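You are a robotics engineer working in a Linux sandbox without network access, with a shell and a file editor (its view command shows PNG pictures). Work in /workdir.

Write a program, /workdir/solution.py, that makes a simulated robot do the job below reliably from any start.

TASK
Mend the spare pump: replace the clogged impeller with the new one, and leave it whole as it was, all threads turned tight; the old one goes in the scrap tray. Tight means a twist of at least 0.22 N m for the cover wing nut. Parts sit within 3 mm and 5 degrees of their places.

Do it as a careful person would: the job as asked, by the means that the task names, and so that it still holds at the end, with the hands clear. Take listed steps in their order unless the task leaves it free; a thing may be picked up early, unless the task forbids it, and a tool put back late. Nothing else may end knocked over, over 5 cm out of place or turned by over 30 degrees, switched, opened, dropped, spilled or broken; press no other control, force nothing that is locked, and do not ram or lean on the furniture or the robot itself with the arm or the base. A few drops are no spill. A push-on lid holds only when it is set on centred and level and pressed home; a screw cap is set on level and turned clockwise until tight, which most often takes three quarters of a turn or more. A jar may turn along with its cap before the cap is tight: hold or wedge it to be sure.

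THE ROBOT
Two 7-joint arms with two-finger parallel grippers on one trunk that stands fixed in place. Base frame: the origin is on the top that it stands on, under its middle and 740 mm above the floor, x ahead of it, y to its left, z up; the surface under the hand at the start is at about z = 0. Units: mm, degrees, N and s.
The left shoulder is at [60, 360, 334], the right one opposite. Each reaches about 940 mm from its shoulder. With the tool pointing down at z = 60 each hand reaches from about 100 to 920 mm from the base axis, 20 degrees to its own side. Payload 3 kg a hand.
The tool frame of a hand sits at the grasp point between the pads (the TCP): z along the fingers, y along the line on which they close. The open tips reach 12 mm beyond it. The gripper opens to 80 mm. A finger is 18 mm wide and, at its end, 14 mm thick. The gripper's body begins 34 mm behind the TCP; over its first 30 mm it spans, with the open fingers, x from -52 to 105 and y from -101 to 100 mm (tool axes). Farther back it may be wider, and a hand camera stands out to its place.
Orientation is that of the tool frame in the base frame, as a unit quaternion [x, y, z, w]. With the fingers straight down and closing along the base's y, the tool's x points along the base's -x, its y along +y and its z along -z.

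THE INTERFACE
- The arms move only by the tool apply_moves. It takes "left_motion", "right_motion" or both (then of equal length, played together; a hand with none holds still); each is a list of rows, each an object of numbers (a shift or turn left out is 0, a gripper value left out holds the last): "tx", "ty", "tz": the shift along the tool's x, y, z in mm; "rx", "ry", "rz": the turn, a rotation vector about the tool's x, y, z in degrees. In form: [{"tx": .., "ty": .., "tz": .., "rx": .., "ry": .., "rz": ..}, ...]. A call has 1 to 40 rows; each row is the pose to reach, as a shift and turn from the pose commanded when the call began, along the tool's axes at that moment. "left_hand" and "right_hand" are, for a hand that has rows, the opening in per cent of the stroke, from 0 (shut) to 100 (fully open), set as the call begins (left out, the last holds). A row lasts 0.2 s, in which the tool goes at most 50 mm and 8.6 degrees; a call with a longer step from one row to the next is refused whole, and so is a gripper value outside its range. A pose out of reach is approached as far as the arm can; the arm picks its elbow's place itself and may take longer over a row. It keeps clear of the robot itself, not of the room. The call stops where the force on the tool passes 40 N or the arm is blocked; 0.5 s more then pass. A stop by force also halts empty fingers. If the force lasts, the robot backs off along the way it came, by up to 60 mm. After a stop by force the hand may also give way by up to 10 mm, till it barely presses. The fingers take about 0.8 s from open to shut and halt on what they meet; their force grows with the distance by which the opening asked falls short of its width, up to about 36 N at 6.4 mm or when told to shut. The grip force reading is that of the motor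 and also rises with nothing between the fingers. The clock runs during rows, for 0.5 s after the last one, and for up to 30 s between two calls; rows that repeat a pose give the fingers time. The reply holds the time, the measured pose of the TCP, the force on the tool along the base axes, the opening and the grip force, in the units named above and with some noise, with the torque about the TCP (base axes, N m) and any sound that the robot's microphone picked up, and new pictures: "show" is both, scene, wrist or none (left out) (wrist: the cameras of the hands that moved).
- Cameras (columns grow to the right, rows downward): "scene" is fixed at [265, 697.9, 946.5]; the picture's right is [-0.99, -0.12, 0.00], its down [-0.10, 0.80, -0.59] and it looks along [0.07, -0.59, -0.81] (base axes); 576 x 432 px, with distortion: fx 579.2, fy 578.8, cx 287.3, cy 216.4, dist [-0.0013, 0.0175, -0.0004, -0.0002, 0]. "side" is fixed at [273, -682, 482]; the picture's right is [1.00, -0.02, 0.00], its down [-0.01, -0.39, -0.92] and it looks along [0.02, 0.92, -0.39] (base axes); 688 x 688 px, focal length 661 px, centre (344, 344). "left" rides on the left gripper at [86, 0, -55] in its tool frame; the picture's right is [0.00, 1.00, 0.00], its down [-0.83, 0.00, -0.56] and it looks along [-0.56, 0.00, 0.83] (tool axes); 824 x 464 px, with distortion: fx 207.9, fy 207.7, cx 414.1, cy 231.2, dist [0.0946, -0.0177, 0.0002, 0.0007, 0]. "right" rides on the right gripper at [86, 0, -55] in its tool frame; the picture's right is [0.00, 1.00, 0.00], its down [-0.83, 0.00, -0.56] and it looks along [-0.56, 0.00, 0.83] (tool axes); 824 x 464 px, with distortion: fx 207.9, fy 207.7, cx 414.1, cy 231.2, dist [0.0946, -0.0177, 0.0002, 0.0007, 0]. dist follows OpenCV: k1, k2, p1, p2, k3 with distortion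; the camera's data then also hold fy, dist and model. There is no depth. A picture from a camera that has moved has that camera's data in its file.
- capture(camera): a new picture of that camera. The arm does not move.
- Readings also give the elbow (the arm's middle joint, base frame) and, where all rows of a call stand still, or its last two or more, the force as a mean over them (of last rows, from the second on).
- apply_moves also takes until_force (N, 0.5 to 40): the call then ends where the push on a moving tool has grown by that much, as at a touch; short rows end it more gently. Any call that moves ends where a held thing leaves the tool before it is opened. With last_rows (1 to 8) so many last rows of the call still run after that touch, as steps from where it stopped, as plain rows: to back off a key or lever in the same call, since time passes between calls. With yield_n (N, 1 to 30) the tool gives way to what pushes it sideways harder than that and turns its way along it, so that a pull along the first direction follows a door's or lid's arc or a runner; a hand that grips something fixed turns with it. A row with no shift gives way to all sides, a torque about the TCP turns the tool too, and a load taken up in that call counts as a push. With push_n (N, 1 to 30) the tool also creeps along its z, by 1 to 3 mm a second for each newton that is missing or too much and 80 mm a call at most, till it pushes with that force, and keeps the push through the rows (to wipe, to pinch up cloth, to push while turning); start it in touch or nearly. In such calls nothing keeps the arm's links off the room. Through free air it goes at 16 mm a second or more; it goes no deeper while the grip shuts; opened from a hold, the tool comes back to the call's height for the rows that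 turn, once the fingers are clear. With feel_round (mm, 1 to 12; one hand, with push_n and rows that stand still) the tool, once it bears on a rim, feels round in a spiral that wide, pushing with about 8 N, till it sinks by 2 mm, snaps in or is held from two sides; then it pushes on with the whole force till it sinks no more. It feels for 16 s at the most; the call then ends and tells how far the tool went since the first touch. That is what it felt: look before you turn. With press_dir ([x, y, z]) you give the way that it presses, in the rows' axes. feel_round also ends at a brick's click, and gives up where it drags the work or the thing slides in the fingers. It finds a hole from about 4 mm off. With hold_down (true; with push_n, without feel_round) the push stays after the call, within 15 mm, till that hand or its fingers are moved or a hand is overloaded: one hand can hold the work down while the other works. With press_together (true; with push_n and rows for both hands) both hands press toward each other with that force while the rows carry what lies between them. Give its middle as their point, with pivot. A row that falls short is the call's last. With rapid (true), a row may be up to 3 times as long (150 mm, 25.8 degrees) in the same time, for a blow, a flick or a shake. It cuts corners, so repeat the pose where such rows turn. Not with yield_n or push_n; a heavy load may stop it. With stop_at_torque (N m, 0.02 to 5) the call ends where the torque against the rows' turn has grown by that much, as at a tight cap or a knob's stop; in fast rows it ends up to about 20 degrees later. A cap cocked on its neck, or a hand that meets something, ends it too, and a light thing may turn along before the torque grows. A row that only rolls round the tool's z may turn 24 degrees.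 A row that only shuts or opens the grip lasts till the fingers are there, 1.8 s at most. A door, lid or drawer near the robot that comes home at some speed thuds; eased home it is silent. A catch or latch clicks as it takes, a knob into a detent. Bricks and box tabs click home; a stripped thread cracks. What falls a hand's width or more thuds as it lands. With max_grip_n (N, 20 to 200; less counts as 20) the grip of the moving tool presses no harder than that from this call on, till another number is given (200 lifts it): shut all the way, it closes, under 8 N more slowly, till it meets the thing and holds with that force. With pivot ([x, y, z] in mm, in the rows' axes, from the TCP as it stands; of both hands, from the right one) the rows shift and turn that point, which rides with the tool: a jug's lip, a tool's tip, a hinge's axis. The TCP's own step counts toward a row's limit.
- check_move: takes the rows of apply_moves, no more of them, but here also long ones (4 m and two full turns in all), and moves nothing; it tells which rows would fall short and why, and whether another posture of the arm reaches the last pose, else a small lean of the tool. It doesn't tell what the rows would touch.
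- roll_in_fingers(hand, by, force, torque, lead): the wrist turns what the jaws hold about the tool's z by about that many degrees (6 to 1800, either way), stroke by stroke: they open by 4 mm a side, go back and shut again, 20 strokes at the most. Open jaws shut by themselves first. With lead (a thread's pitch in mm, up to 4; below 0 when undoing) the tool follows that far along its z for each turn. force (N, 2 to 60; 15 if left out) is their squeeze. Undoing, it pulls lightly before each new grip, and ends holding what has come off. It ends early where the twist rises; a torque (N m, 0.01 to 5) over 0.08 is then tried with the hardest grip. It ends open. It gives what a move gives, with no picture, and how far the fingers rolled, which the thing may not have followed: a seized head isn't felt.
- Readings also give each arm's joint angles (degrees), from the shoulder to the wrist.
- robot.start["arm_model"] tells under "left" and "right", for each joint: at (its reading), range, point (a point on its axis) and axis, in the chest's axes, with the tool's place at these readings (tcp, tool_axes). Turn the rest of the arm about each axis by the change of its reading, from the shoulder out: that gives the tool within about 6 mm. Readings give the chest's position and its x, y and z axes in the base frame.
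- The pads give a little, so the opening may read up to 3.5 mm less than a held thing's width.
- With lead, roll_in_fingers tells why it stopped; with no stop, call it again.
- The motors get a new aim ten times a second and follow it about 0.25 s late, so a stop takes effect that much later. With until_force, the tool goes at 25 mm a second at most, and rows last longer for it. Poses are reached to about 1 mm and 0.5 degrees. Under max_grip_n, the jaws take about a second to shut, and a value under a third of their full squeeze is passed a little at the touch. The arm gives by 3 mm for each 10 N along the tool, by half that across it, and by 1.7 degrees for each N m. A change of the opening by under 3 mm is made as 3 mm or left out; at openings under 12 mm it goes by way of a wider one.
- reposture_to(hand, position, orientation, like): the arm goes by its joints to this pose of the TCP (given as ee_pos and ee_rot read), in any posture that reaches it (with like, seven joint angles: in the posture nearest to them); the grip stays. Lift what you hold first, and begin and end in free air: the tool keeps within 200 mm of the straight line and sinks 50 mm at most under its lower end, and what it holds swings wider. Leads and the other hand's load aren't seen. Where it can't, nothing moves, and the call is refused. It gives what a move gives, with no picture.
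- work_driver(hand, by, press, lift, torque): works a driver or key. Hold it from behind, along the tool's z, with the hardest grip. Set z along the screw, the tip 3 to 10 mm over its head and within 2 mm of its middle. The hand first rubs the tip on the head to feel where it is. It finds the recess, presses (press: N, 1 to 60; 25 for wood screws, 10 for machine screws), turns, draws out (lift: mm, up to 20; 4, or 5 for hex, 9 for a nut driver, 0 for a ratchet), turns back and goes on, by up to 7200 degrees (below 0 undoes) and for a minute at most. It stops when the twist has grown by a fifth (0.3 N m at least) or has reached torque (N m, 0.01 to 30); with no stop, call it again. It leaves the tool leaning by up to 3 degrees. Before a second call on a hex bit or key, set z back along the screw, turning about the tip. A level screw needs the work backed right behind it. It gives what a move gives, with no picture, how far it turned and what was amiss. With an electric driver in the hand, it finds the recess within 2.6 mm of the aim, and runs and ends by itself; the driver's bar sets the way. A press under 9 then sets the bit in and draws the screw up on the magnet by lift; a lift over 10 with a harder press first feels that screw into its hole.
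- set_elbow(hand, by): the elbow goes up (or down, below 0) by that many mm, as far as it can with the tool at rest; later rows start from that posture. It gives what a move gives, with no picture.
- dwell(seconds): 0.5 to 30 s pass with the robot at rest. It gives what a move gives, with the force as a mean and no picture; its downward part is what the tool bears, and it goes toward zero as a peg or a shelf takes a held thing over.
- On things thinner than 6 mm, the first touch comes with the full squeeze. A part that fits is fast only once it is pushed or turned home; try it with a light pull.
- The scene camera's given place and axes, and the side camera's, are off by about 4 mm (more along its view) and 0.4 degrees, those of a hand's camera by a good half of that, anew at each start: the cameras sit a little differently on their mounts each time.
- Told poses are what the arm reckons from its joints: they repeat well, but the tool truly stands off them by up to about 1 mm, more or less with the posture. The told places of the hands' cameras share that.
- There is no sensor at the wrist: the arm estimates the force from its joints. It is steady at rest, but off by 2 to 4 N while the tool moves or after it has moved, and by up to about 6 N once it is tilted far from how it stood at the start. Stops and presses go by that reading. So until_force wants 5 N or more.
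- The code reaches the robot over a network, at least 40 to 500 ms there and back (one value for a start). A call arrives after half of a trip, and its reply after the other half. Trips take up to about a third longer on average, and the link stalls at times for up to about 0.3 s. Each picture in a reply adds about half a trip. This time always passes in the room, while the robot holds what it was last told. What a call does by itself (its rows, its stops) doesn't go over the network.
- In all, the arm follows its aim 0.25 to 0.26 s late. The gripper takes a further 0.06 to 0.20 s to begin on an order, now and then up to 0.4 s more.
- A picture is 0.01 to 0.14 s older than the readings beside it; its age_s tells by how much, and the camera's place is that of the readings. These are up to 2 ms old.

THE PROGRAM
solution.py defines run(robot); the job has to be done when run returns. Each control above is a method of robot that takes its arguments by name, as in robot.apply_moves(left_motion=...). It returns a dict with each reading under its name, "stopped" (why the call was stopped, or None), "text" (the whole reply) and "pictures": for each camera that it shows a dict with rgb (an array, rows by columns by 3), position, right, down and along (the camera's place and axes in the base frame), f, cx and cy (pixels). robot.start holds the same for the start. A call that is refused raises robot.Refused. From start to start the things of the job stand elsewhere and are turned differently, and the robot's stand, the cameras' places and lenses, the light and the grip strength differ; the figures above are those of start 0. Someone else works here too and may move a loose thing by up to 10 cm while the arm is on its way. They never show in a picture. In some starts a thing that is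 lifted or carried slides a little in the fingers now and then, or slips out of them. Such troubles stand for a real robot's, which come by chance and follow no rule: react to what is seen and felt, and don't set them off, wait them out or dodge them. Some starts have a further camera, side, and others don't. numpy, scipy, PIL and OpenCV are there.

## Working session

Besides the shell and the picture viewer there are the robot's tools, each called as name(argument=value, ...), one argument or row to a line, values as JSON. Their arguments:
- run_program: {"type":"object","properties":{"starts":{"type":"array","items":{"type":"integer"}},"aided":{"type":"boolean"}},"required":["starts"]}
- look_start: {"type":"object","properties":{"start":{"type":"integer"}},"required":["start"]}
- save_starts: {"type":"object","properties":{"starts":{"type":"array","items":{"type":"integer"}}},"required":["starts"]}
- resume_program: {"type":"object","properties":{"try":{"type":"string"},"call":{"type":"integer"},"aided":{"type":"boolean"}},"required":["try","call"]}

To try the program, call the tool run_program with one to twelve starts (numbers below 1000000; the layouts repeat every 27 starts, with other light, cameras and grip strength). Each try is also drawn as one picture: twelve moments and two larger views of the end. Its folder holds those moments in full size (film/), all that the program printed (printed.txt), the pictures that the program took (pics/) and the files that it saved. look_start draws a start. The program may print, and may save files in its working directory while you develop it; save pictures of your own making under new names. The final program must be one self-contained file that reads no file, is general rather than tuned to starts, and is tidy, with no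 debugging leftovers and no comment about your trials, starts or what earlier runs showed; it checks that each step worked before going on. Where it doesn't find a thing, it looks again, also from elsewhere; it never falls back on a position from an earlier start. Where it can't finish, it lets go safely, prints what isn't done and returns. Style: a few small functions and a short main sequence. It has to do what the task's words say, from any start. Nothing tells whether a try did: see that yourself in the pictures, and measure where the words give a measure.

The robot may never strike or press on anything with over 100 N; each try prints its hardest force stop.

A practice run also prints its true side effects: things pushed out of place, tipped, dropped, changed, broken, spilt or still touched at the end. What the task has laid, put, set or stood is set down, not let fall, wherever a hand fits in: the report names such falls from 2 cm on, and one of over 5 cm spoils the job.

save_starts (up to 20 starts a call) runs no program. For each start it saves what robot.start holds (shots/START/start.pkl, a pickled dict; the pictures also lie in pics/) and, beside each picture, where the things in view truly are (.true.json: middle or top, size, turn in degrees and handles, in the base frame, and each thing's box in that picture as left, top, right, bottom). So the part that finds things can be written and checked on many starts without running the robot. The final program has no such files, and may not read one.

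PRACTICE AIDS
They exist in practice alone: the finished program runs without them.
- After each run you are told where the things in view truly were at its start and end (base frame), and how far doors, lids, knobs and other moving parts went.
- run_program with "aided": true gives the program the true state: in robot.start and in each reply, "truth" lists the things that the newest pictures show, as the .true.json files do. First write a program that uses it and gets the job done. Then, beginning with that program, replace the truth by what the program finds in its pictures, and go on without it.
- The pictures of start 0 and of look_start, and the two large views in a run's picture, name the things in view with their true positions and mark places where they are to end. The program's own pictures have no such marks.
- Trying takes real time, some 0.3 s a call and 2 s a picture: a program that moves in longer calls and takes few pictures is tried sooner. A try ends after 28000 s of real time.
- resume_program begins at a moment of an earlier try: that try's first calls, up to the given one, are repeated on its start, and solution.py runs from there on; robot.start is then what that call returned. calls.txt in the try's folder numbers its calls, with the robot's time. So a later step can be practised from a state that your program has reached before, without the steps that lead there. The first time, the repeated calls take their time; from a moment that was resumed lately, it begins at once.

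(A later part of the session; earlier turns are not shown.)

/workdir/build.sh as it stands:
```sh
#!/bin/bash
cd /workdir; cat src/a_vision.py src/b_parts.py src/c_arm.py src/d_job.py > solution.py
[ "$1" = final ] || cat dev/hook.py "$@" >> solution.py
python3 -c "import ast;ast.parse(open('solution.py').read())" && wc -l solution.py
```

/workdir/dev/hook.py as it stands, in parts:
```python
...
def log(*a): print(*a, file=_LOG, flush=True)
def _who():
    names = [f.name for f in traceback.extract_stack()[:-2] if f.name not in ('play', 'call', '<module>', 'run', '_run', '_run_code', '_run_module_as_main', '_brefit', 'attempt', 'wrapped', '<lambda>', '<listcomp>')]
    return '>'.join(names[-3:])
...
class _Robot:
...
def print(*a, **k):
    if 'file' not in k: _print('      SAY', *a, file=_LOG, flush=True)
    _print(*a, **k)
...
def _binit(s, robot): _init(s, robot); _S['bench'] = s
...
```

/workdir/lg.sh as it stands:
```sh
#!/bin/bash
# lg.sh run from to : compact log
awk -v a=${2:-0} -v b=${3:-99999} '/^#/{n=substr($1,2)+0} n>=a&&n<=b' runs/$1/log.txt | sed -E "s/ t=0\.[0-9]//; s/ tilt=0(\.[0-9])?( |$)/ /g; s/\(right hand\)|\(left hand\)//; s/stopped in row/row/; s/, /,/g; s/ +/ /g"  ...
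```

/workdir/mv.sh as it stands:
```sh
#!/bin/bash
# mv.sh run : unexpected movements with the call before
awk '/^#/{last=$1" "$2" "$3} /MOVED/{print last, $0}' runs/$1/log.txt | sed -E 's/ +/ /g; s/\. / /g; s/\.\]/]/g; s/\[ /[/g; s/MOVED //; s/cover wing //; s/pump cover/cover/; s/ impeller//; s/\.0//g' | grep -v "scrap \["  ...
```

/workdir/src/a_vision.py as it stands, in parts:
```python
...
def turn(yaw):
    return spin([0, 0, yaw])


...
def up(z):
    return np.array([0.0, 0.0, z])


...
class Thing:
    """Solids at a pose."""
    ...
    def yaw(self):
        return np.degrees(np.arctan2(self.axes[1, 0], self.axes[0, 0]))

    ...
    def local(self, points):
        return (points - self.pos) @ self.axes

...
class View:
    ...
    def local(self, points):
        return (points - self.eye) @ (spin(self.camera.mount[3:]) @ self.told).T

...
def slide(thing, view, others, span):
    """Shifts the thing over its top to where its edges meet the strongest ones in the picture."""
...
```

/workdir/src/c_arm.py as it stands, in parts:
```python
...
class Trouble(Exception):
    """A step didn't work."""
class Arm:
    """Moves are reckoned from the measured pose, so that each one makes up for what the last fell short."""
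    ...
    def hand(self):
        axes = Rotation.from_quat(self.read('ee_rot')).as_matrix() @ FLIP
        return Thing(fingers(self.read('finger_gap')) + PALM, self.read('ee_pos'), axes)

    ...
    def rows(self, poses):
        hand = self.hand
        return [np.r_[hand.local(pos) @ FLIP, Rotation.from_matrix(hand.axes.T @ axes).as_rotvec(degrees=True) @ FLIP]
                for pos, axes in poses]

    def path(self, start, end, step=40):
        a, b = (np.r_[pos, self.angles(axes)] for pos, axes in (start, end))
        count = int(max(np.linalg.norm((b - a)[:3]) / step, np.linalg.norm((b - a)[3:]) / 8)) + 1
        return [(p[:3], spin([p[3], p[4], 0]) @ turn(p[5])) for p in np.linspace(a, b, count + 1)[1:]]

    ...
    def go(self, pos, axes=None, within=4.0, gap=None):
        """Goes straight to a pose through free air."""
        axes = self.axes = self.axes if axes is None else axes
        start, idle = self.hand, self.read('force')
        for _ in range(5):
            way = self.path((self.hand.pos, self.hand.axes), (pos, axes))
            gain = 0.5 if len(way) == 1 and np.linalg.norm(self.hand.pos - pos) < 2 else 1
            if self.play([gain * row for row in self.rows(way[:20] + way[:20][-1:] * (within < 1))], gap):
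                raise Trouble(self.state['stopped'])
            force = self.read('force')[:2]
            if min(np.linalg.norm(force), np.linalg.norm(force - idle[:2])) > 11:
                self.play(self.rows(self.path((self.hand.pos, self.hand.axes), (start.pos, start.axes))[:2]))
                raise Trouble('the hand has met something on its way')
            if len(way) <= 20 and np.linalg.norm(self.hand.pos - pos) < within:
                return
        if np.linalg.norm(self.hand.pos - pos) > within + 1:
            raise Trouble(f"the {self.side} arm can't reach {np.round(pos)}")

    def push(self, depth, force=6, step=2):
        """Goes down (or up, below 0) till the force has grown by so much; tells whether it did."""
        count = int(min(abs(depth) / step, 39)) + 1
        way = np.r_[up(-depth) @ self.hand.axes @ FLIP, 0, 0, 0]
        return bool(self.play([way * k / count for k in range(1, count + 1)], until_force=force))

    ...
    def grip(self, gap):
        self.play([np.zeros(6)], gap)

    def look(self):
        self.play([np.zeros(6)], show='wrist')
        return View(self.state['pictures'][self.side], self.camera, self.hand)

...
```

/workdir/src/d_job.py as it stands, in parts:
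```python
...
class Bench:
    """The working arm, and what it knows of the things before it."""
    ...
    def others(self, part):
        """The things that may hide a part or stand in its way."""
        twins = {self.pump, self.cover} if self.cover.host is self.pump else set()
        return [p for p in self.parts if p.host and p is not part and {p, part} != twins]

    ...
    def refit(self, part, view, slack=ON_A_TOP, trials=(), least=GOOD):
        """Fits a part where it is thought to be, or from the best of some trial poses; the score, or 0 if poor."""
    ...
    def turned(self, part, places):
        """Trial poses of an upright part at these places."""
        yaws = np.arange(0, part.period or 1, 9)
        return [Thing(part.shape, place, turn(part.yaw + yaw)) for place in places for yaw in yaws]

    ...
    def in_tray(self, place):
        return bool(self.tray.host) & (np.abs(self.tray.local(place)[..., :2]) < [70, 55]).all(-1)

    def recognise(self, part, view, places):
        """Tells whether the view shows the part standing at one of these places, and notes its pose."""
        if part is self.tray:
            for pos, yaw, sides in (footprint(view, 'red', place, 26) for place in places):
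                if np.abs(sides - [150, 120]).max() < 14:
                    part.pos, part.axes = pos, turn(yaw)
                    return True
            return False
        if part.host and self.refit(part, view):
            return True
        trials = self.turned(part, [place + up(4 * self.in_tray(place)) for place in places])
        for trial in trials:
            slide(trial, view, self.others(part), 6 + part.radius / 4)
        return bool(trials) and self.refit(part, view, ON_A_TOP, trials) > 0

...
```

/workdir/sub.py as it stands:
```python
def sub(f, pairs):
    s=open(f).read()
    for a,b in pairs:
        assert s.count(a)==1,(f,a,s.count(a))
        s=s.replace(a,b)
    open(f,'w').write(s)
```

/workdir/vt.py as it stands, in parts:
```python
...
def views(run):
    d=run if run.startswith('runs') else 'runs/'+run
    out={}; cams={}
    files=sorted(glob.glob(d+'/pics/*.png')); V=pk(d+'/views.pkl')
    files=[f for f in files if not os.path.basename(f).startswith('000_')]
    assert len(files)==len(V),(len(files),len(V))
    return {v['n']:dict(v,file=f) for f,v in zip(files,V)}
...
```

```bash
cd /workdir; cat > cap.sh <<'E'
#!/bin/bash
for d in runs/$1_*; do r=${d#runs/}; echo "$r: $(grep -E 'press_on>(put_on>push|push|put_on )' $d/log.txt | sed -E 's/^#[0-9]+ [0-9.]+ press_on>//; s/p=\[ *[-0-9.]+, *[-0-9.]+, *([-0-9.]+)\]/\1/; s/ y=.*F=\[[^,]*,[^,]*, *([-0-9.]+)\] Mz=[-0-9.]+ gap=[0-9.]+/ F\1/; s/.stopped in row ([0-9]+)[^]]*/r\1/; s/heard: //; s/put_on>push/p/; s/the right tool went since the first touch//' | tr -d "'\n" | cut -c1-130) | $(grep 'FIT shaft' $d/log.txt | tail -2 | sed -E 's/.*q=([0-9.]+).* ([0-9.]+) *\] yaw.*/\1 z\2/' | tr '\n' ' ') | $(grep -o 'heard: [a-z, ]*' $d/log.txt | sed 's/heard: //' | tr '\n' ' ')"; done
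E
chmod +x cap.sh; ./cap.sh 025; for s in 103 104 107 18 102; do echo == $s; ./mv.sh 025_start$s | grep -v "unscrew>roll"; done
```

```text
025_start101: p 111.1 F2.2 [r8]push 126.2 F4.8 [r14]push 125.1 F5.0 [snap, r16] | 0.95 z97.7 0.90 z96.8  | pop snap 
025_start102: p 110.8 F0.7 [r8]push 125.1 F2.4 [snap, r14] | 0.98 z98.5 0.95 z97.4  | pop snap 
025_start103: p 110.9 F3.1 [r8]push 125.1 F5.5 [snap, r14] | 1.00 z98.1 0.97 z96.6  | pop snap 
025_start104: p 110.9 F2.6 [r8]push 124.8 F1.2 [snap, r14] | 0.98 z98.2 1.00 z96.8  | pop snap 
025_start105: p 110.9 F1.1 [r8]push 126.2 F1.8 [r12]push 125.1 F2.9 [snap, r15] | 0.97 z98.7 1.00 z97.3  | pop snap 
025_start106: p 111.3 F0.5 [r8]push 126.0 F1.6 [r14]push 124.8 F1.4 [snap, r15] | 0.95 z97.8 0.97 z96.6  | pop snap 
025_start107: p 111.3 F1.5 [r8]push 125.0 F1.6 [snap, r15] | 0.92 z97.9 0.97 z97.  | pop snap 
025_start14: p 110.9 F4.7 [r8]push 124.6 F3.2 [snap, r13] | 0.98 z98.9 0.97 z97.4  | pop snap 
025_start18: p 111.1 F1.4 [r8]push 125.8 F1.3 [snap, r13] | 1.00 z98.4 1.00 z98.3  | pop snap 
025_start19: p 110.2 F1.4 [r8]push 126.1 F2.0 [r15]push 125.0 F2.3 [snap, r16] | 1.00 z97.8 0.95 z96.8  | pop snap 
025_start21: p 111.4 F-0.8 [r8]push 126.3 F1.1 [r14]push 125.1 F-2.1 [snap, r14] | 0.98 z97.9 0.98 z96.8  | pop snap 
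025_start24: p 111.7 F-0.4 [r8]push 125.7 F0.7 [r14]push 124.6 F0.9 [snap, r15] | 0.98 z97.8 0.95 z96.6  | pop snap 
== 103
#76 173.6 set_down>travel>go nut [245 218 297] y125 t0 -> [339 -181 298] y129 t0 z[287, 309] | hand [-1.1 0.3 -2.7] y-0 -> [-0.6 0.3 -2.8] y-21
#159 341.8 set_down>travel>go nut [246 82 121] y-59 t0 -> [247 82 298] y-53 t0 z[287, 309] | hand [-0.3 0.1 -2.2] y-177 -> [0.3 -0.3 -2.9] y-172
#262 527.2 set_down>travel>go new [118 -12 15] y7 t0 -> [117 -11 163] y-9 t0 z[148, 178] | hand [-1.4 0.5 -16 ] y173 -> [-1.6 -0.1 -16.5] y157
#276 555 close_on>travel>go new [379 -259 15] y-113 t0 -> [344 -349 15] y-113 t0 z[0, 30] | hand [-0.7 0.9 -165.5] y-180 -> [-96.7 -1.9 -42.9] y180
#321 596.3 set_down>travel>go new [345 -348 15] y-113 t0 -> [338 -349 15] y-115 t0 z[0, 30] | hand [-3 -0.3 -16 ] y129 -> [-20.7 6.7 -112.6] y127
== 104
#321 589.1 watch_pump>travel>go nut [340 40 11] y120 t0 -> [340 40 177] y145 t0 z[166, 188] | hand [0.5 -0.2 -2.8] y0 -> [0.3 0.1 -3 ] y25
#327 600 set_down>travel>go nut [244 219 177] y-160 t0 -> [321 10 178] y115 t10 z[163, 192] | hand [1 -0.7 -2.6] y25 -> [-0.4 -0.1 -2.7] y25
#332 609 set_down>let_go>grip nut [320 10 12] y115 t10 -> [320 8 11] y115 t0 z[0, 23] | hand [0.5 0 -3.1] y25 -> [-1.3 -0 -4.3] y25
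== 107
#200 385.5 set_down>travel>go shaft cap [295 149 175] y-90 t0 -> [402 -180 175] y-53 t0 z[167, 183] | hand [-0.2 -0.3 -4.9] y-180 -> [-0.6 0 -5.8] y157
#224 423 set_down>travel>go clogged [294 150 123] y-90 t0 -> [294 150 164] y-95 t0 z[149, 179] | hand [0 0.4 -14.1] y180 -> [0.4 0.6 -16.7] y175
#398 730.3 watch_pump>travel>go nut [440 -58 178] y-60 t1 -> [295 82 178] y-27 t1 z[166, 189] | hand [0.3 -0.4 -2.6] y180 -> [-0.8 0.2 -1.8] y158
== 18
== 102
#242 495.2 watch_pump>travel>go new [102 132 166] y-164 t0 -> [239 197 166] y38 t0 z[151, 182] | hand [-0.9 -0.5 -13.1] y-53 -> [0 0.9 -15.1] y-52
#267 537.9 watch_pump>travel>go shaft cap [300 81 175] y-90 t1 -> [245 198 175] y-111 t0 z[167, 183] | hand [-0.2 0.3 -4.7] y180 -> [-1 0.6 -4.9] y159
```

```bash
cd /workdir && grep -n -A14 "press_on>put_on>push" runs/025_start18/log.txt | sed -E 's/ +/ /g; s/, /,/g' | cut -c1-170; python3 - <<'E'
from vt import *
for r in ('025_start18','025_start102','025_start21'):
    V=views(r); print(r,[(n,t['centre'],t.get('foot_top_z'),t.get('tilt')) for n,v in V.items() for t in v['truth'] if t['name']=='shaft cap' and n>240][-22::4])
E
grep -n -B3 -A3 "SAY" runs/025_start10[2347]/log.txt | grep -E "SAY|left the tool|reach" | sed -E 's/ +/ /g; s/, /,/g; s/runs.025_//; s/.log.txt//' | cut -c1-230
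```

```text
330:#292 532.5 press_on>put_on>push p=[245.1,150.5,111.1] y=105.2 t=0.4 F=[-0.9,-1.3,1.4] Mz=-0.06 gap=20.2 ['stopped in row 8 (right hand): TOUCH']
331-#293 533.8 press_on>let_go>grip p=[245.0,150.6,111.0] y=105.2 t=0.4 F=[-1.0,-1.3,0.9] Mz=-0.03 gap=40.2 
332-#294 534.9 press_on>let_go>go p=[245.7,149.5,145.4] y=105.2 t=0.5 F=[-1.4,-2.0,-1.4] Mz=-0.03 gap=40.2 
333-#295 536.1 watch_pump>travel>go p=[244.0,150.0,152.2] y=90.0 t=0.2 F=[-0.6,-0.7,-1.0] Mz=-0.09 gap=40.2 
334-#296 537.2 watch_pump>look>look p=[244.0,150.0,152.2] y=90.2 t=0.2 F=[-0.8,-0.7,-1.0] Mz=-0.1 gap=40.2 
335- FIT pump q=0.87 n=0 at [244.4 149. 0. ] yaw=-0.2 tilt=0.0 
336- FIT shaft cap q=1.00 n=2 at [244.7 149.1 98.4] yaw=-0.3 tilt=0.0 err=[-0.3 -0.9 0.4] eyaw=-0 tilt=0
337-#297 538.8 press_on>go p=[244.1,148.6,130.1] y=90.2 t=0.2 F=[-2.1,-1.0,1.3] Mz=0.03 gap=0.0 
338-#298 542.2 press_on>push p=[244.3,149.2,125.8] y=90.2 t=0.1 F=[-0.7,-1.5,1.3] Mz=0.01 gap=0.0 ['heard: snap','stopped in row 13 (right hand): TOUCH']
339-#299 543.3 press_on>go p=[244.1,148.4,150.4] y=90.2 t=0.2 F=[-1.6,-1.2,0.3] Mz=0.12 gap=0.0 
340-#300 544.9 watch_pump>travel>go p=[244.2,148.5,151.0] y=89.7 t=0.2 F=[-1.0,-1.6,-0.1] Mz=0.01 gap=40.0 
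341-#301 545.9 watch_pump>look>look p=[244.2,148.5,151.0] y=89.7 t=0.2 F=[-1.0,-1.9,-0.1] Mz=0.01 gap=40.0 
342- FIT pump q=0.87 n=0 at [244.5 149. 0. ] yaw=-0.2 tilt=0.0 
343- FIT shaft cap q=1.00 n=2 at [244.5 149.1 98.3] yaw=-0.3 tilt=0.0 err=[-0.5 -0.9 0.3] eyaw=-0 tilt=0
344-#303 548.0 inspect>travel>go p=[245.3,149.1,300.6] y=90.2 t=0.3 F=[-1.3,-0.5,-1.8] Mz=-0.05 gap=40.0 
025_start18 [(309, [245.0, 150.0, 106.0], [98.0, 114.0], 0), (329, [245.0, 150.0, 106.0], [98.0, 114.0], 0), (358, [245.0, 150.0, 106.0], [98.0, 114.0], 0), (379, [245.0, 150.0, 106.0], [98.0, 114.0], 0), (415, [245.0, 150.0, 106.0], [98.0, 114.0], 0), (455, [245.0, 150.0, 106.0], [98.0, 114.0], 0)]
025_start102 [(288, [245.0, 200.0, 105.0], [97.0, 113.0], 0), (309, [245.0, 200.0, 105.0], [97.0, 113.0], 0), (335, [245.0, 200.0, 105.0], [97.0, 113.0], 0), (358, [245.0, 200.0, 105.0], [97.0, 113.0], 0), (398, [245.0, 200.0, 105.0], [97.0, 113.0], 0), (437, [245.0, 200.0, 105.0], [97.0, 113.0], 0)]
025_start21 [(330, [245.0, 200.0, 105.0], [97.0, 113.0], 0), (357, [245.0, 200.0, 105.0], [97.0, 113.0], 0), (381, [245.0, 200.0, 105.0], [97.0, 113.0], 0), (404, [245.0, 200.0, 105.0], [97.0, 113.0], 0), (451, [245.0, 200.0, 105.0], [97.0, 113.0], 0), (491, [245.0, 200.0, 105.0], [97.0, 113.0], 0)]
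start102-262-#237 482.5 watch_pump>travel>go p=[102.4,131.7,31.0] y=-111.4 t=0.0 F=[1.0,0.1,-1.6] Mz=-0.13 gap=21.6 ["right hand out of reach,approached as far as the arm can: row 1 (row 1: the arm would meet the robot's body; sho
start102-263-#238 483.9 watch_pump>travel>go p=[102.4,131.7,31.0] y=-111.4 t=0.0 F=[0.9,0.1,-1.7] Mz=-0.13 gap=21.6 ["right hand out of reach,approached as far as the arm can: row 1 (row 1: the arm would meet the robot's body; sho
start102-264-#239 485.2 watch_pump>travel>go p=[102.4,131.7,31.0] y=-111.4 t=0.0 F=[1.0,0.0,-1.7] Mz=-0.15 gap=21.6 ["right hand out of reach,approached as far as the arm can: row 1 (row 1: the arm would meet the robot's body; sho
start102:265: SAY Trouble: the right arm can't reach [102. 132. 180.]
start103:313: SAY Trouble: the new impeller is not where it was
start103-357-#321 596.3 set_down>travel>go p=[345.5,-348.5,129.4] y=118.4 t=12.0 F=[0.8,-0.9,2.4] Mz=0.1 gap=0.0 ['stopped in row 3 (right hand): the held thing left the tool']
start103:359: SAY Trouble: a part slipped out of the fingers
start103:570: SAY Trouble: the wing nut is not where it was
start104-165-#150 313.6 fetch>take_off>push p=[244.7,149.9,147.5] y=90.0 t=0.4 F=[1.0,-0.3,0.0] Mz=-0.02 gap=0.0 ['stopped in row 10 (right hand): the held thing left the tool']
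start104:166: SAY Trouble: a part slipped out of the fingers
start104:389: SAY Trouble: the wing nut has slid in the fingers
start107-352-#310 563.7 watch_pump>travel>go p=[500.2,-160.0,150.6] y=90.6 t=0.2 F=[-0.6,-2.1,0.7] Mz=0.09 gap=0.0 ['stopped in row 4 (right hand): the held thing left the tool']
start107:353: SAY Trouble: a part slipped out of the fingers
```

```bash
cd /workdir && grep -n " 54[56]\.[0-9] s" runs/025_start18/calls.txt; cat > dev/e15.py <<'E'

def run(robot):
    r=_Robot(robot); bench=Bench.__new__(Bench)
    robot.start.setdefault('arm_model',None)
    _binit(bench,r); arm=bench.arm; arm.state=robot.start
    arm.axes=turn(90)
    c=np.array([244.5,149.1,0])
    arm.go(c+up(131),within=.9,gap=0); arm.push(30,38,1); arm.go(arm.hand.pos+up(20)); arm.look(); log([t for t in _S['truth'] if 'cap' in t['name']])
    arm.go(c+up(140),within=.9,gap=40); arm.go(c+up(111),within=.6); arm.grip(0)
    for f in (5,7,10,15,20,30,40):
        if not arm.push(-12,f,1): break
    arm.look(); log([t for t in _S['truth'] if 'cap' in t['name']])
E
./build.sh dev/e15.py
```

```text
564:564 545.0 s check_move
565:565 545.9 s apply_moves
566:566 546.2 s check_move
567:567 546.5 s check_move
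1199 solution.py
```

resume_program(
  try="025_start18",
  call=565,
  aided=true,
)

```text
start 18: the program ran to its end; ended at 573 s after 28 calls; force stops 0; side effects: sp cap is still touched; picture: runs/026_start18/film.png
truly, at the start (base frame, mm): new impeller middle [85.0, 133.0, 15.0], turned 31.0 degrees; pump cover middle [245.0, 150.0, 106.0], turned -90.0 degrees; shaft cap middle [245.0, 150.0, 105.0], turned -90.0 degrees; cover wing nut middle [245.0, 218.0, 105.0], turned -90.0 degrees; cover wing nut middle [245.0, 82.0, 105.0], turned -90.0 degrees; scrap top [347.0, -90.0, 4.0], turned -84.0 degrees; pump leaflet middle [544.0, 104.0, 133.0], turned -92.0 degrees; scrap tray middle [347.0, -90.0, 14.0], turned -84.0 degrees
truly, at the end (base frame, mm): new impeller middle [245.0, 150.0, 81.0], turned 30.0 degrees; pump cover middle [460.0, -239.0, 26.0], turned -90.0 degrees; shaft cap middle [245.0, 150.0, 117.0], turned -74.0 degrees; cover wing nut middle [240.0, -20.0, 11.0], turned 122.0 degrees; cover wing nut middle [201.0, -60.0, 11.0], turned -149.0 degrees; clogged impeller middle [348.0, -90.0, 19.0], turned -135.0 degrees; scrap top [347.0, -90.0, 4.0], turned -84.0 degrees; spare pump body middle [258.0, 150.0, 53.0], turned -90.0 degrees; scrap tray middle [347.0, -90.0, 14.0], turned -84.0 degrees; pump leaflet middle [544.0, 104.0, 133.0], turned -92.0 degrees; penlight middle [190.0, -210.0, 11.0], turned 1.0 degrees; grease tub middle [30.0, -170.0, 35.0], turned -86.0 degrees
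```

```bash
cd /workdir && W=210 ./lg.sh 026_start18 | grep -E "push|centre"
```

```text
#2 552.0 push p=[245.0,149.7,125.8] y=90.2 F=[-0.8,-2.0,1.4] Mz=0.03 gap=0.0 ['row 20 : TOUCH']
[{'name': 'shaft cap','centre': [245.0,150.0,106.0],'size': [21.0,21.0,16.0],'yaw': -74.0,'tilt': 0,'foot_top_z': [98.0,114.0]}]
#8 559.7 push p=[244.9,149.0,111.3] y=89.8 F=[-0.2,-2.9,2.2] Mz=0.04 gap=19.6 ['row 3 : TOUCH']
#9 561.5 push p=[244.9,149.0,111.3] y=89.8 F=[-0.6,-2.9,2.4] Mz=0.03 gap=19.6 ['row 4 : TOUCH']
#10 563.5 push p=[244.9,149.0,111.3] y=89.8 F=[-0.4,-3.0,2.2] Mz=0.05 gap=19.6 ['row 6 : TOUCH']
#11 565.8 push p=[244.9,149.0,111.3] y=89.8 F=[-0.5,-3.0,2.1] Mz=0.04 gap=19.6 ['row 7 : TOUCH']
#12 568.3 push p=[244.8,148.9,111.5] y=89.8 F=[-1.0,-1.8,0.4] Mz=-0.01 gap=19.6 ['heard: pop','row 8 : TOUCH']
#13 572.0 push p=[244.5,148.6,122.9] y=89.8 F=[-1.1,-1.5,-3.2] Mz=0.09 gap=19.6 
[{'name': 'shaft cap','centre': [245.0,150.0,117.0],'size': [21.0,21.0,16.0],'yaw': -74.0,'tilt': 0,'foot_top_z': [109.0,126.0]}]
```

```bash
cd /workdir && W=250 ./lg.sh 025_start102 227 243; echo; sed -n 556,590p runs/025_start103/log.txt | sed -E 's/ +/ /g; s/, /,/g; s/ tilt=0(.0)?//g' | cut -c1-150
```

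```text
#227 467.9 pick_up>close_on>push p=[102.2,132.7,29.2] y=-111.4 F=[-0.1,-0.3,2.0] Mz=-0.03 gap=37.8 
#228 469.2 close_on>look>look p=[102.2,132.5,29.2] y=-111.4 F=[0.0,-0.3,1.9] Mz=-0.02 gap=37.8 
 FIT new impeller q=0.82 n=0 at [102.6 132. 0. ] yaw=-21.6 err=[1.6 0. 0. ] eyaw=1 
#229 470.9 pick_up>close_on>go p=[102.2,132.5,29.2] y=-111.4 F=[-0.1,-0.4,1.9] Mz=-0.02 gap=37.8 
#230 472.4 pick_up>close_on>go p=[102.1,131.4,29.2] y=-111.4 F=[-0.6,0.3,1.6] Mz=-0.03 gap=37.8 
#231 474.0 pick_up>close_on>go p=[103.1,132.5,29.8] y=-111.4 F=[0.5,-0.9,1.9] Mz=-0.05 gap=37.8 
#232 475.5 pick_up>close_on>go p=[103.0,132.5,29.9] y=-111.4 F=[0.4,-0.9,1.7] Mz=-0.04 gap=37.8 
#233 476.9 pick_up>close_on>go p=[103.1,132.5,29.9] y=-111.4 F=[0.4,-0.9,1.7] Mz=-0.04 gap=37.8 
#234 478.6 pick_up>close_on>grip p=[102.2,131.6,29.1] y=-111.4 F=[1.2,0.2,0.5] Mz=-0.03 gap=21.6 
#235 479.9 watch_pump>travel>go p=[102.4,131.6,31.0] y=-111.4 F=[0.9,0.0,-1.6] Mz=-0.14 gap=21.6 ["right hand out of reach,approached as far as the arm can: row 1 (row 1: the arm would meet the robot's body; short by 35.0 mm and 0.0 degrees)"]
#236 481.2 watch_pump>travel>go p=[102.4,131.7,31.0] y=-111.4 F=[0.9,0.1,-1.7] Mz=-0.13 gap=21.6 ["right hand out of reach,approached as far as the arm can: row 1 (row 1: the arm would meet the robot's body; short by 37.0 mm and 0.0 degrees)"]
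#237 482.5 watch_pump>travel>go p=[102.4,131.7,31.0] y=-111.4 F=[1.0,0.1,-1.6] Mz=-0.13 gap=21.6 ["right hand out of reach,approached as far as the arm can: row 1 (row 1: the arm would meet the robot's body; short by 37.0 mm and 0.0 degrees)"]
#238 483.9 watch_pump>travel>go p=[102.4,131.7,31.0] y=-111.4 F=[0.9,0.1,-1.7] Mz=-0.13 gap=21.6 ["right hand out of reach,approached as far as the arm can: row 1 (row 1: the arm would meet the robot's body; short by 37.0 mm and 0.0 degrees)"]
#239 485.2 watch_pump>travel>go p=[102.4,131.7,31.0] y=-111.4 F=[1.0,0.0,-1.7] Mz=-0.15 gap=21.6 ["right hand out of reach,approached as far as the arm can: row 1 (row 1: the arm would meet the robot's body; short by 37.0 mm and 0.0 degrees)"]
 SAY Trouble: the right arm can't reach [102. 132. 180.]
#240 488.1 regroup>push p=[102.5,131.6,57.1] y=-111.4 F=[1.5,0.6,-1.4] Mz=-0.06 gap=21.6 
#241 490.0 regroup>go p=[102.1,131.0,179.1] y=-111.4 F=[0.5,0.4,-2.9] Mz=0.01 gap=21.6 
#242 495.2 watch_pump>travel>go p=[239.9,197.0,181.1] y=90.4 F=[1.1,0.2,-1.8] Mz=-0.24 gap=21.6 
 MOVED new impeller [102. 132. 166.] y-164 t0 -> [239. 197. 166.] y38 t0 z[151.0,182.0] | hand [ -0.9 -0.5 -13.1] y-53 -> [ 0. 0.9 -15.1] y-52
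#243 496.7 watch_pump>travel>go p=[246.1,199.1,179.8] y=82.0 F=[-0.7,-1.5,-1.4] Mz=-0.16 gap=21.6 

#497 914.2 watch_pump>travel>go p=[246.1,220.8,179.2] y=90.3 t=0.1 F=[0.1,-0.8,0.9] Mz=-0.09 gap=28.1 
#498 915.7 watch_pump>travel>go p=[246.0,221.1,150.2] y=89.8 t=0.2 F=[-0.1,-0.4,3.3] Mz=-0.01 gap=28.1 
#499 917.0 watch_pump>look>look p=[245.3,221.1,150.1] y=89.8 t=0.2 F=[-0.5,-0.2,3.5] Mz=-0.08 gap=28.1 
 FIT pump q=0.84 n=0 at [244.7 152.7 0. ] yaw=-1.0 err=[-0.3 0.7 0. ] eyaw=-0
 FIT wing nut q=0.83 n=40 at [245.5 220.4 92.8] yaw=167.5 err=[-0.5 1.4 -1.2] eyaw=1
#501 920.0 inspect>travel>go p=[244.8,221.2,299.9] y=90.3 t=0.2 F=[-0.2,-0.7,1.7] Mz=-0.07 gap=28.1 
#502 923.0 inspect>travel>go p=[380.3,-103.4,299.8] y=89.8 t=0.2 F=[0.4,1.3,-0.4] Mz=0.01 gap=28.1 
#503 924.8 inspect>travel>go p=[381.5,-103.2,190.7] y=89.9 t=0.5 F=[0.1,-0.9,2.7] Mz=0.04 gap=28.1 
#504 926.1 inspect>look>look p=[381.7,-103.2,190.6] y=89.9 t=0.5 F=[0.1,-1.0,2.6] Mz=0.04 gap=28.1 
 FIT wing nut q=0.66 n=0 at [ 381.5 -102.8 0. ] yaw=146.9 err=[ 1.5 -2.8 0. ] eyaw=-11 !!
#506 929.5 close_on>travel>go p=[381.2,-103.2,180.0] y=147.0 t=0.4 F=[0.3,0.3,2.3] Mz=0.0 gap=28.1 
#507 931.5 close_on>travel>go p=[381.8,-102.1,41.7] y=146.8 t=0.1 F=[-0.5,0.6,2.3] Mz=0.08 gap=28.1 
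#508 932.8 close_on>look>look p=[381.9,-102.2,42.0] y=146.8 t=0.1 F=[-0.5,0.6,2.3] Mz=0.07 gap=28.1 
 FIT wing nut q=0.49 POOR n=0 at [ 381.5 -102.8 0. ] yaw=146.9 err=[ 1.5 -2.8 0. ] eyaw=-11 !!
 SAY Trouble: the wing nut is not where it was
#509 934.9 regroup>go p=[381.6,-103.2,179.6] y=146.9 t=0.3 F=[1.1,0.9,1.2] Mz=-0.06 gap=28.1 
#511 938.0 inspect>travel>go p=[381.7,-102.6,190.3] y=90.0 t=0.2 F=[0.6,0.3,0.9] Mz=-0.15 gap=28.1 
#512 939.4 inspect>look>look p=[381.6,-102.5,190.2] y=90.2 t=0.2 F=[0.6,0.3,0.8] Mz=-0.15 gap=28.1 
 FIT wing nut q=0.90 n=20 at [380.3 -98.7 0. ] yaw=158.3 err=[0.3 1.3 0. ] eyaw=0
#514 941.6 inspect>travel>go p=[380.0,-98.5,190.0] y=89.7 t=0.3 F=[0.7,-0.6,0.6] Mz=-0.11 gap=28.1 
#515 942.9 inspect>look>look p=[380.0,-98.6,190.0] y=89.7 t=0.3 F=[0.7,-0.6,0.6] Mz=-0.12 gap=28.1 
 FIT wing nut q=0.89 n=0 at [380.4 -98.6 0. ] yaw=158.1 err=[0.4 1.4 0. ] eyaw=0
#517 946.5 close_on>travel>go p=[380.4,-98.2,179.9] y=158.3 t=0.1 F=[-1.4,1.1,1.8] Mz=0.1 gap=28.1 
#518 948.5 close_on>travel>go p=[380.1,-99.1,41.5] y=158.1 t=0.1 F=[1.1,0.9,2.5] Mz=0.11 gap=28.1 
#519 949.9 close_on>look>look p=[380.1,-99.1,41.5] y=158.0 t=0.1 F=[1.1,0.9,2.4] Mz=0.11 gap=28.1 
 FIT wing nut q=0.97 n=0 at [380.1 -98.8 0. ] yaw=158.3 err=[0.1 1.2 0. ] eyaw=0
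#520 951.5 pick_up>close_on>go p=[380.4,-99.0,39.0] y=158.0 t=0.1 F=[1.2,0.9,2.5] Mz=-0.01 gap=28.1 
#521 953.9 pick_up>close_on>push p=[380.6,-99.0,12.8] y=158.0 t=0.1 F=[1.2,1.5,3.1] Mz=0.02 gap=28.1 
#522 955.2 close_on>look>look p=[380.4,-99.0,12.8] y=158.0 t=0.1 F=[1.2,1.4,3.1] Mz=0.03 gap=28.1 
 FIT wing nut q=0.97 n=0 at [380.2 -99. 0. ] yaw=158.4 err=[0.2 1. 0. ] eyaw=0
#523 956.9 pick_up>close_on>go p=[380.3,-99.0,13.3] y=158.0 t=0.1 F=[1.5,0.9,3.4] Mz=-0.02 gap=28.1 
#524 958.4 pick_up>close_on>grip p=[380.3,-98.9,13.3] y=158.0 t=0.1 F=[1.5,1.0,3.6] Mz=0.0 gap=16.1 
#526 961.6 watch_pump>travel>go p=[379.1,-98.1,299.6] y=158.3 t=0.3 F=[0.1,1.0,1.2] Mz=-0.04 gap=16.1 
#527 964.7 watch_pump>travel>go p=[244.8,84.3,300.5] y=174.7 t=0.1 F=[-0.3,1.3,1.8] Mz=0.03 gap=16.1 
#528 966.7 watch_pump>travel>go p=[243.4,84.1,143.6] y=175.2 t=0.3 F=[-0.4,-0.9,1.8] Mz=-0.07 gap=16.1 
```

```bash
cd /workdir && grep -H -B2 -A1 "left the tool" runs/02[0-3]*/log.txt runs/01*/log.txt 2>/dev/null | sed -E 's/ +/ /g; s/, /,/g; s/runs.//; s/.log.txt//' | cut -c1-220 | head -30
```

```text
022_start25-#393 844.9 pick_up>close_on>grip p=[319.2,60.0,13.7] y=-91.0 t=0.2 F=[0.0,0.3,-0.6] Mz=-0.02 gap=16.1 
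022_start25-#395 847.6 watch_pump>travel>go p=[319.8,60.7,180.8] y=-91.1 t=0.2 F=[-0.7,0.9,-1.3] Mz=-0.14 gap=16.1 
022_start25:#396 849.8 watch_pump>travel>go p=[312.9,-27.2,180.3] y=-67.8 t=0.2 F=[-0.7,0.6,-0.9] Mz=0.05 gap=0.0 ['heard: thud','stopped in row 3 (left hand): the held thing left the tool']
022_start25- MOVED cover wing nut [320. 61. 178.] y89 t0 -> [317. 29. 11.] y149 t0 z[0.0,23.0] | hand [-0.3 0.2 -2.8] y-180 -> [ -51. 25.1 -169.1] y-143
--
022_start25- File "solution.py",line 441,in go
022_start25- raise Trouble(self.state['stopped'])
022_start25:<run_path>.Trouble: stopped in row 3 (left hand): the held thing left the tool; the commanded pose is now the measured one
022_start25-
--
023_start20-#132 270.5 set_down>travel>go p=[400.5,-179.2,179.7] y=90.2 t=0.3 F=[0.3,0.7,-0.7] Mz=-0.1 gap=15.8 
023_start20- MOVED cover wing nut [294. 131. 177.] y-57 t0 -> [ 401. -178. 176.] y-80 t0 z[165.0,188.0] | hand [ 1.7 0.6 -2.9] y180 -> [ 1.2 -0.5 -3.7] y-170
023_start20:#133 272.0 set_down>travel>go p=[401.4,-179.8,93.0] y=89.8 t=0.3 F=[-0.1,-1.1,-0.8] Mz=0.12 gap=0.0 ['heard: thud','stopped in row 3 (right hand): the held thing left the tool']
023_start20- MOVED cover wing nut [ 401. -178. 176.] y-80 t0 -> [ 407. -182. 11.] y-45 t0 z[0.0,23.0] | hand [ 1.2 -0.5 -3.7] y-170 -> [ -1.7 -5.6 -82. ] y-135
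```

```bash
cd /workdir && python3 - <<'E'
from sub import sub
sub('src/c_arm.py',[
("""        for _ in range(5):
            way = self.path((self.hand.pos, self.hand.axes), (pos, axes))
""","""        for step in (40, 40, 10, 40, 10):
            way = self.path((self.hand.pos, self.hand.axes), (pos, axes), step)
"""),
])
sub('src/d_job.py',[
("""        if part.host and self.refit(part, view):
            return True
        trials = self.turned(part, [place + up(4 * self.in_tray(place)) for place in places])
        for trial in trials:
            slide(trial, view, self.others(part), 6 + part.radius / 4)
""","""        if part.host and self.refit(part, view, least=0.75):
            return True
        trials = self.turned(part, [place + up(4 * self.in_tray(place)) for place in places])
        for trial in trials:
            slide(trial, view, self.others(part), 6 + part.radius / 4)
        trials += [Thing(part.shape, part.pos, part.axes)] * bool(part.host)
"""),
])
E
cat > dev/drop.py <<'E'

# ---- forced drops
_play = Arm.play
def _dplay(s, rows, gap=None, **o):
    b = _S['bench']
    if 'rng' not in _S:
        _S['rng'] = np.random.default_rng(int(abs(s.robot.start['pictures']['scene']['position'][0]) * 1000)); _S['due'] = _S['rng'].exponential(_RATE)
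    moving = np.linalg.norm(rows[-1][:3]) > 5
    if b.held and b.held.host == 'hand' and moving and 'put_on>push' not in _who() + '>' and 'start_thread>push' not in _who() and 'regroup' not in _who():
        if _S['due'] < len(rows):
            k = int(_S['due']) + 1; _S['due'] = _S['rng'].exponential(_RATE)
            if _play(s, rows[:k], gap, **o): return s.state['stopped']
            log(f'      DROP {b.held.name} in {_who()} from hand {s.hand.pos} rel pump {b.pump.local(s.hand.pos)}')
            _play(s, [np.zeros(6)] * 3, b.held.width + 8); _play(s, [np.r_[0, 0, -1., 0, 0, 0]] * 3)
            if s.hand.pos[2] < 170: _play(s, [np.r_[0, 0, -35., 0, 0, 0]])
            _play(s, [np.zeros(6)], 0)
            raise Trouble('a part slipped out of the fingers')
        _S['due'] -= len(rows)
    return _play(s, rows, gap, **o)
Arm.play = _dplay
_RATE = 60
E
sed -i "s/'attempt', 'wrapped'/'attempt', '_dplay', 'wrapped'/" dev/hook.py; ./build.sh dev/drop.py
```

```text
1209 solution.py
```

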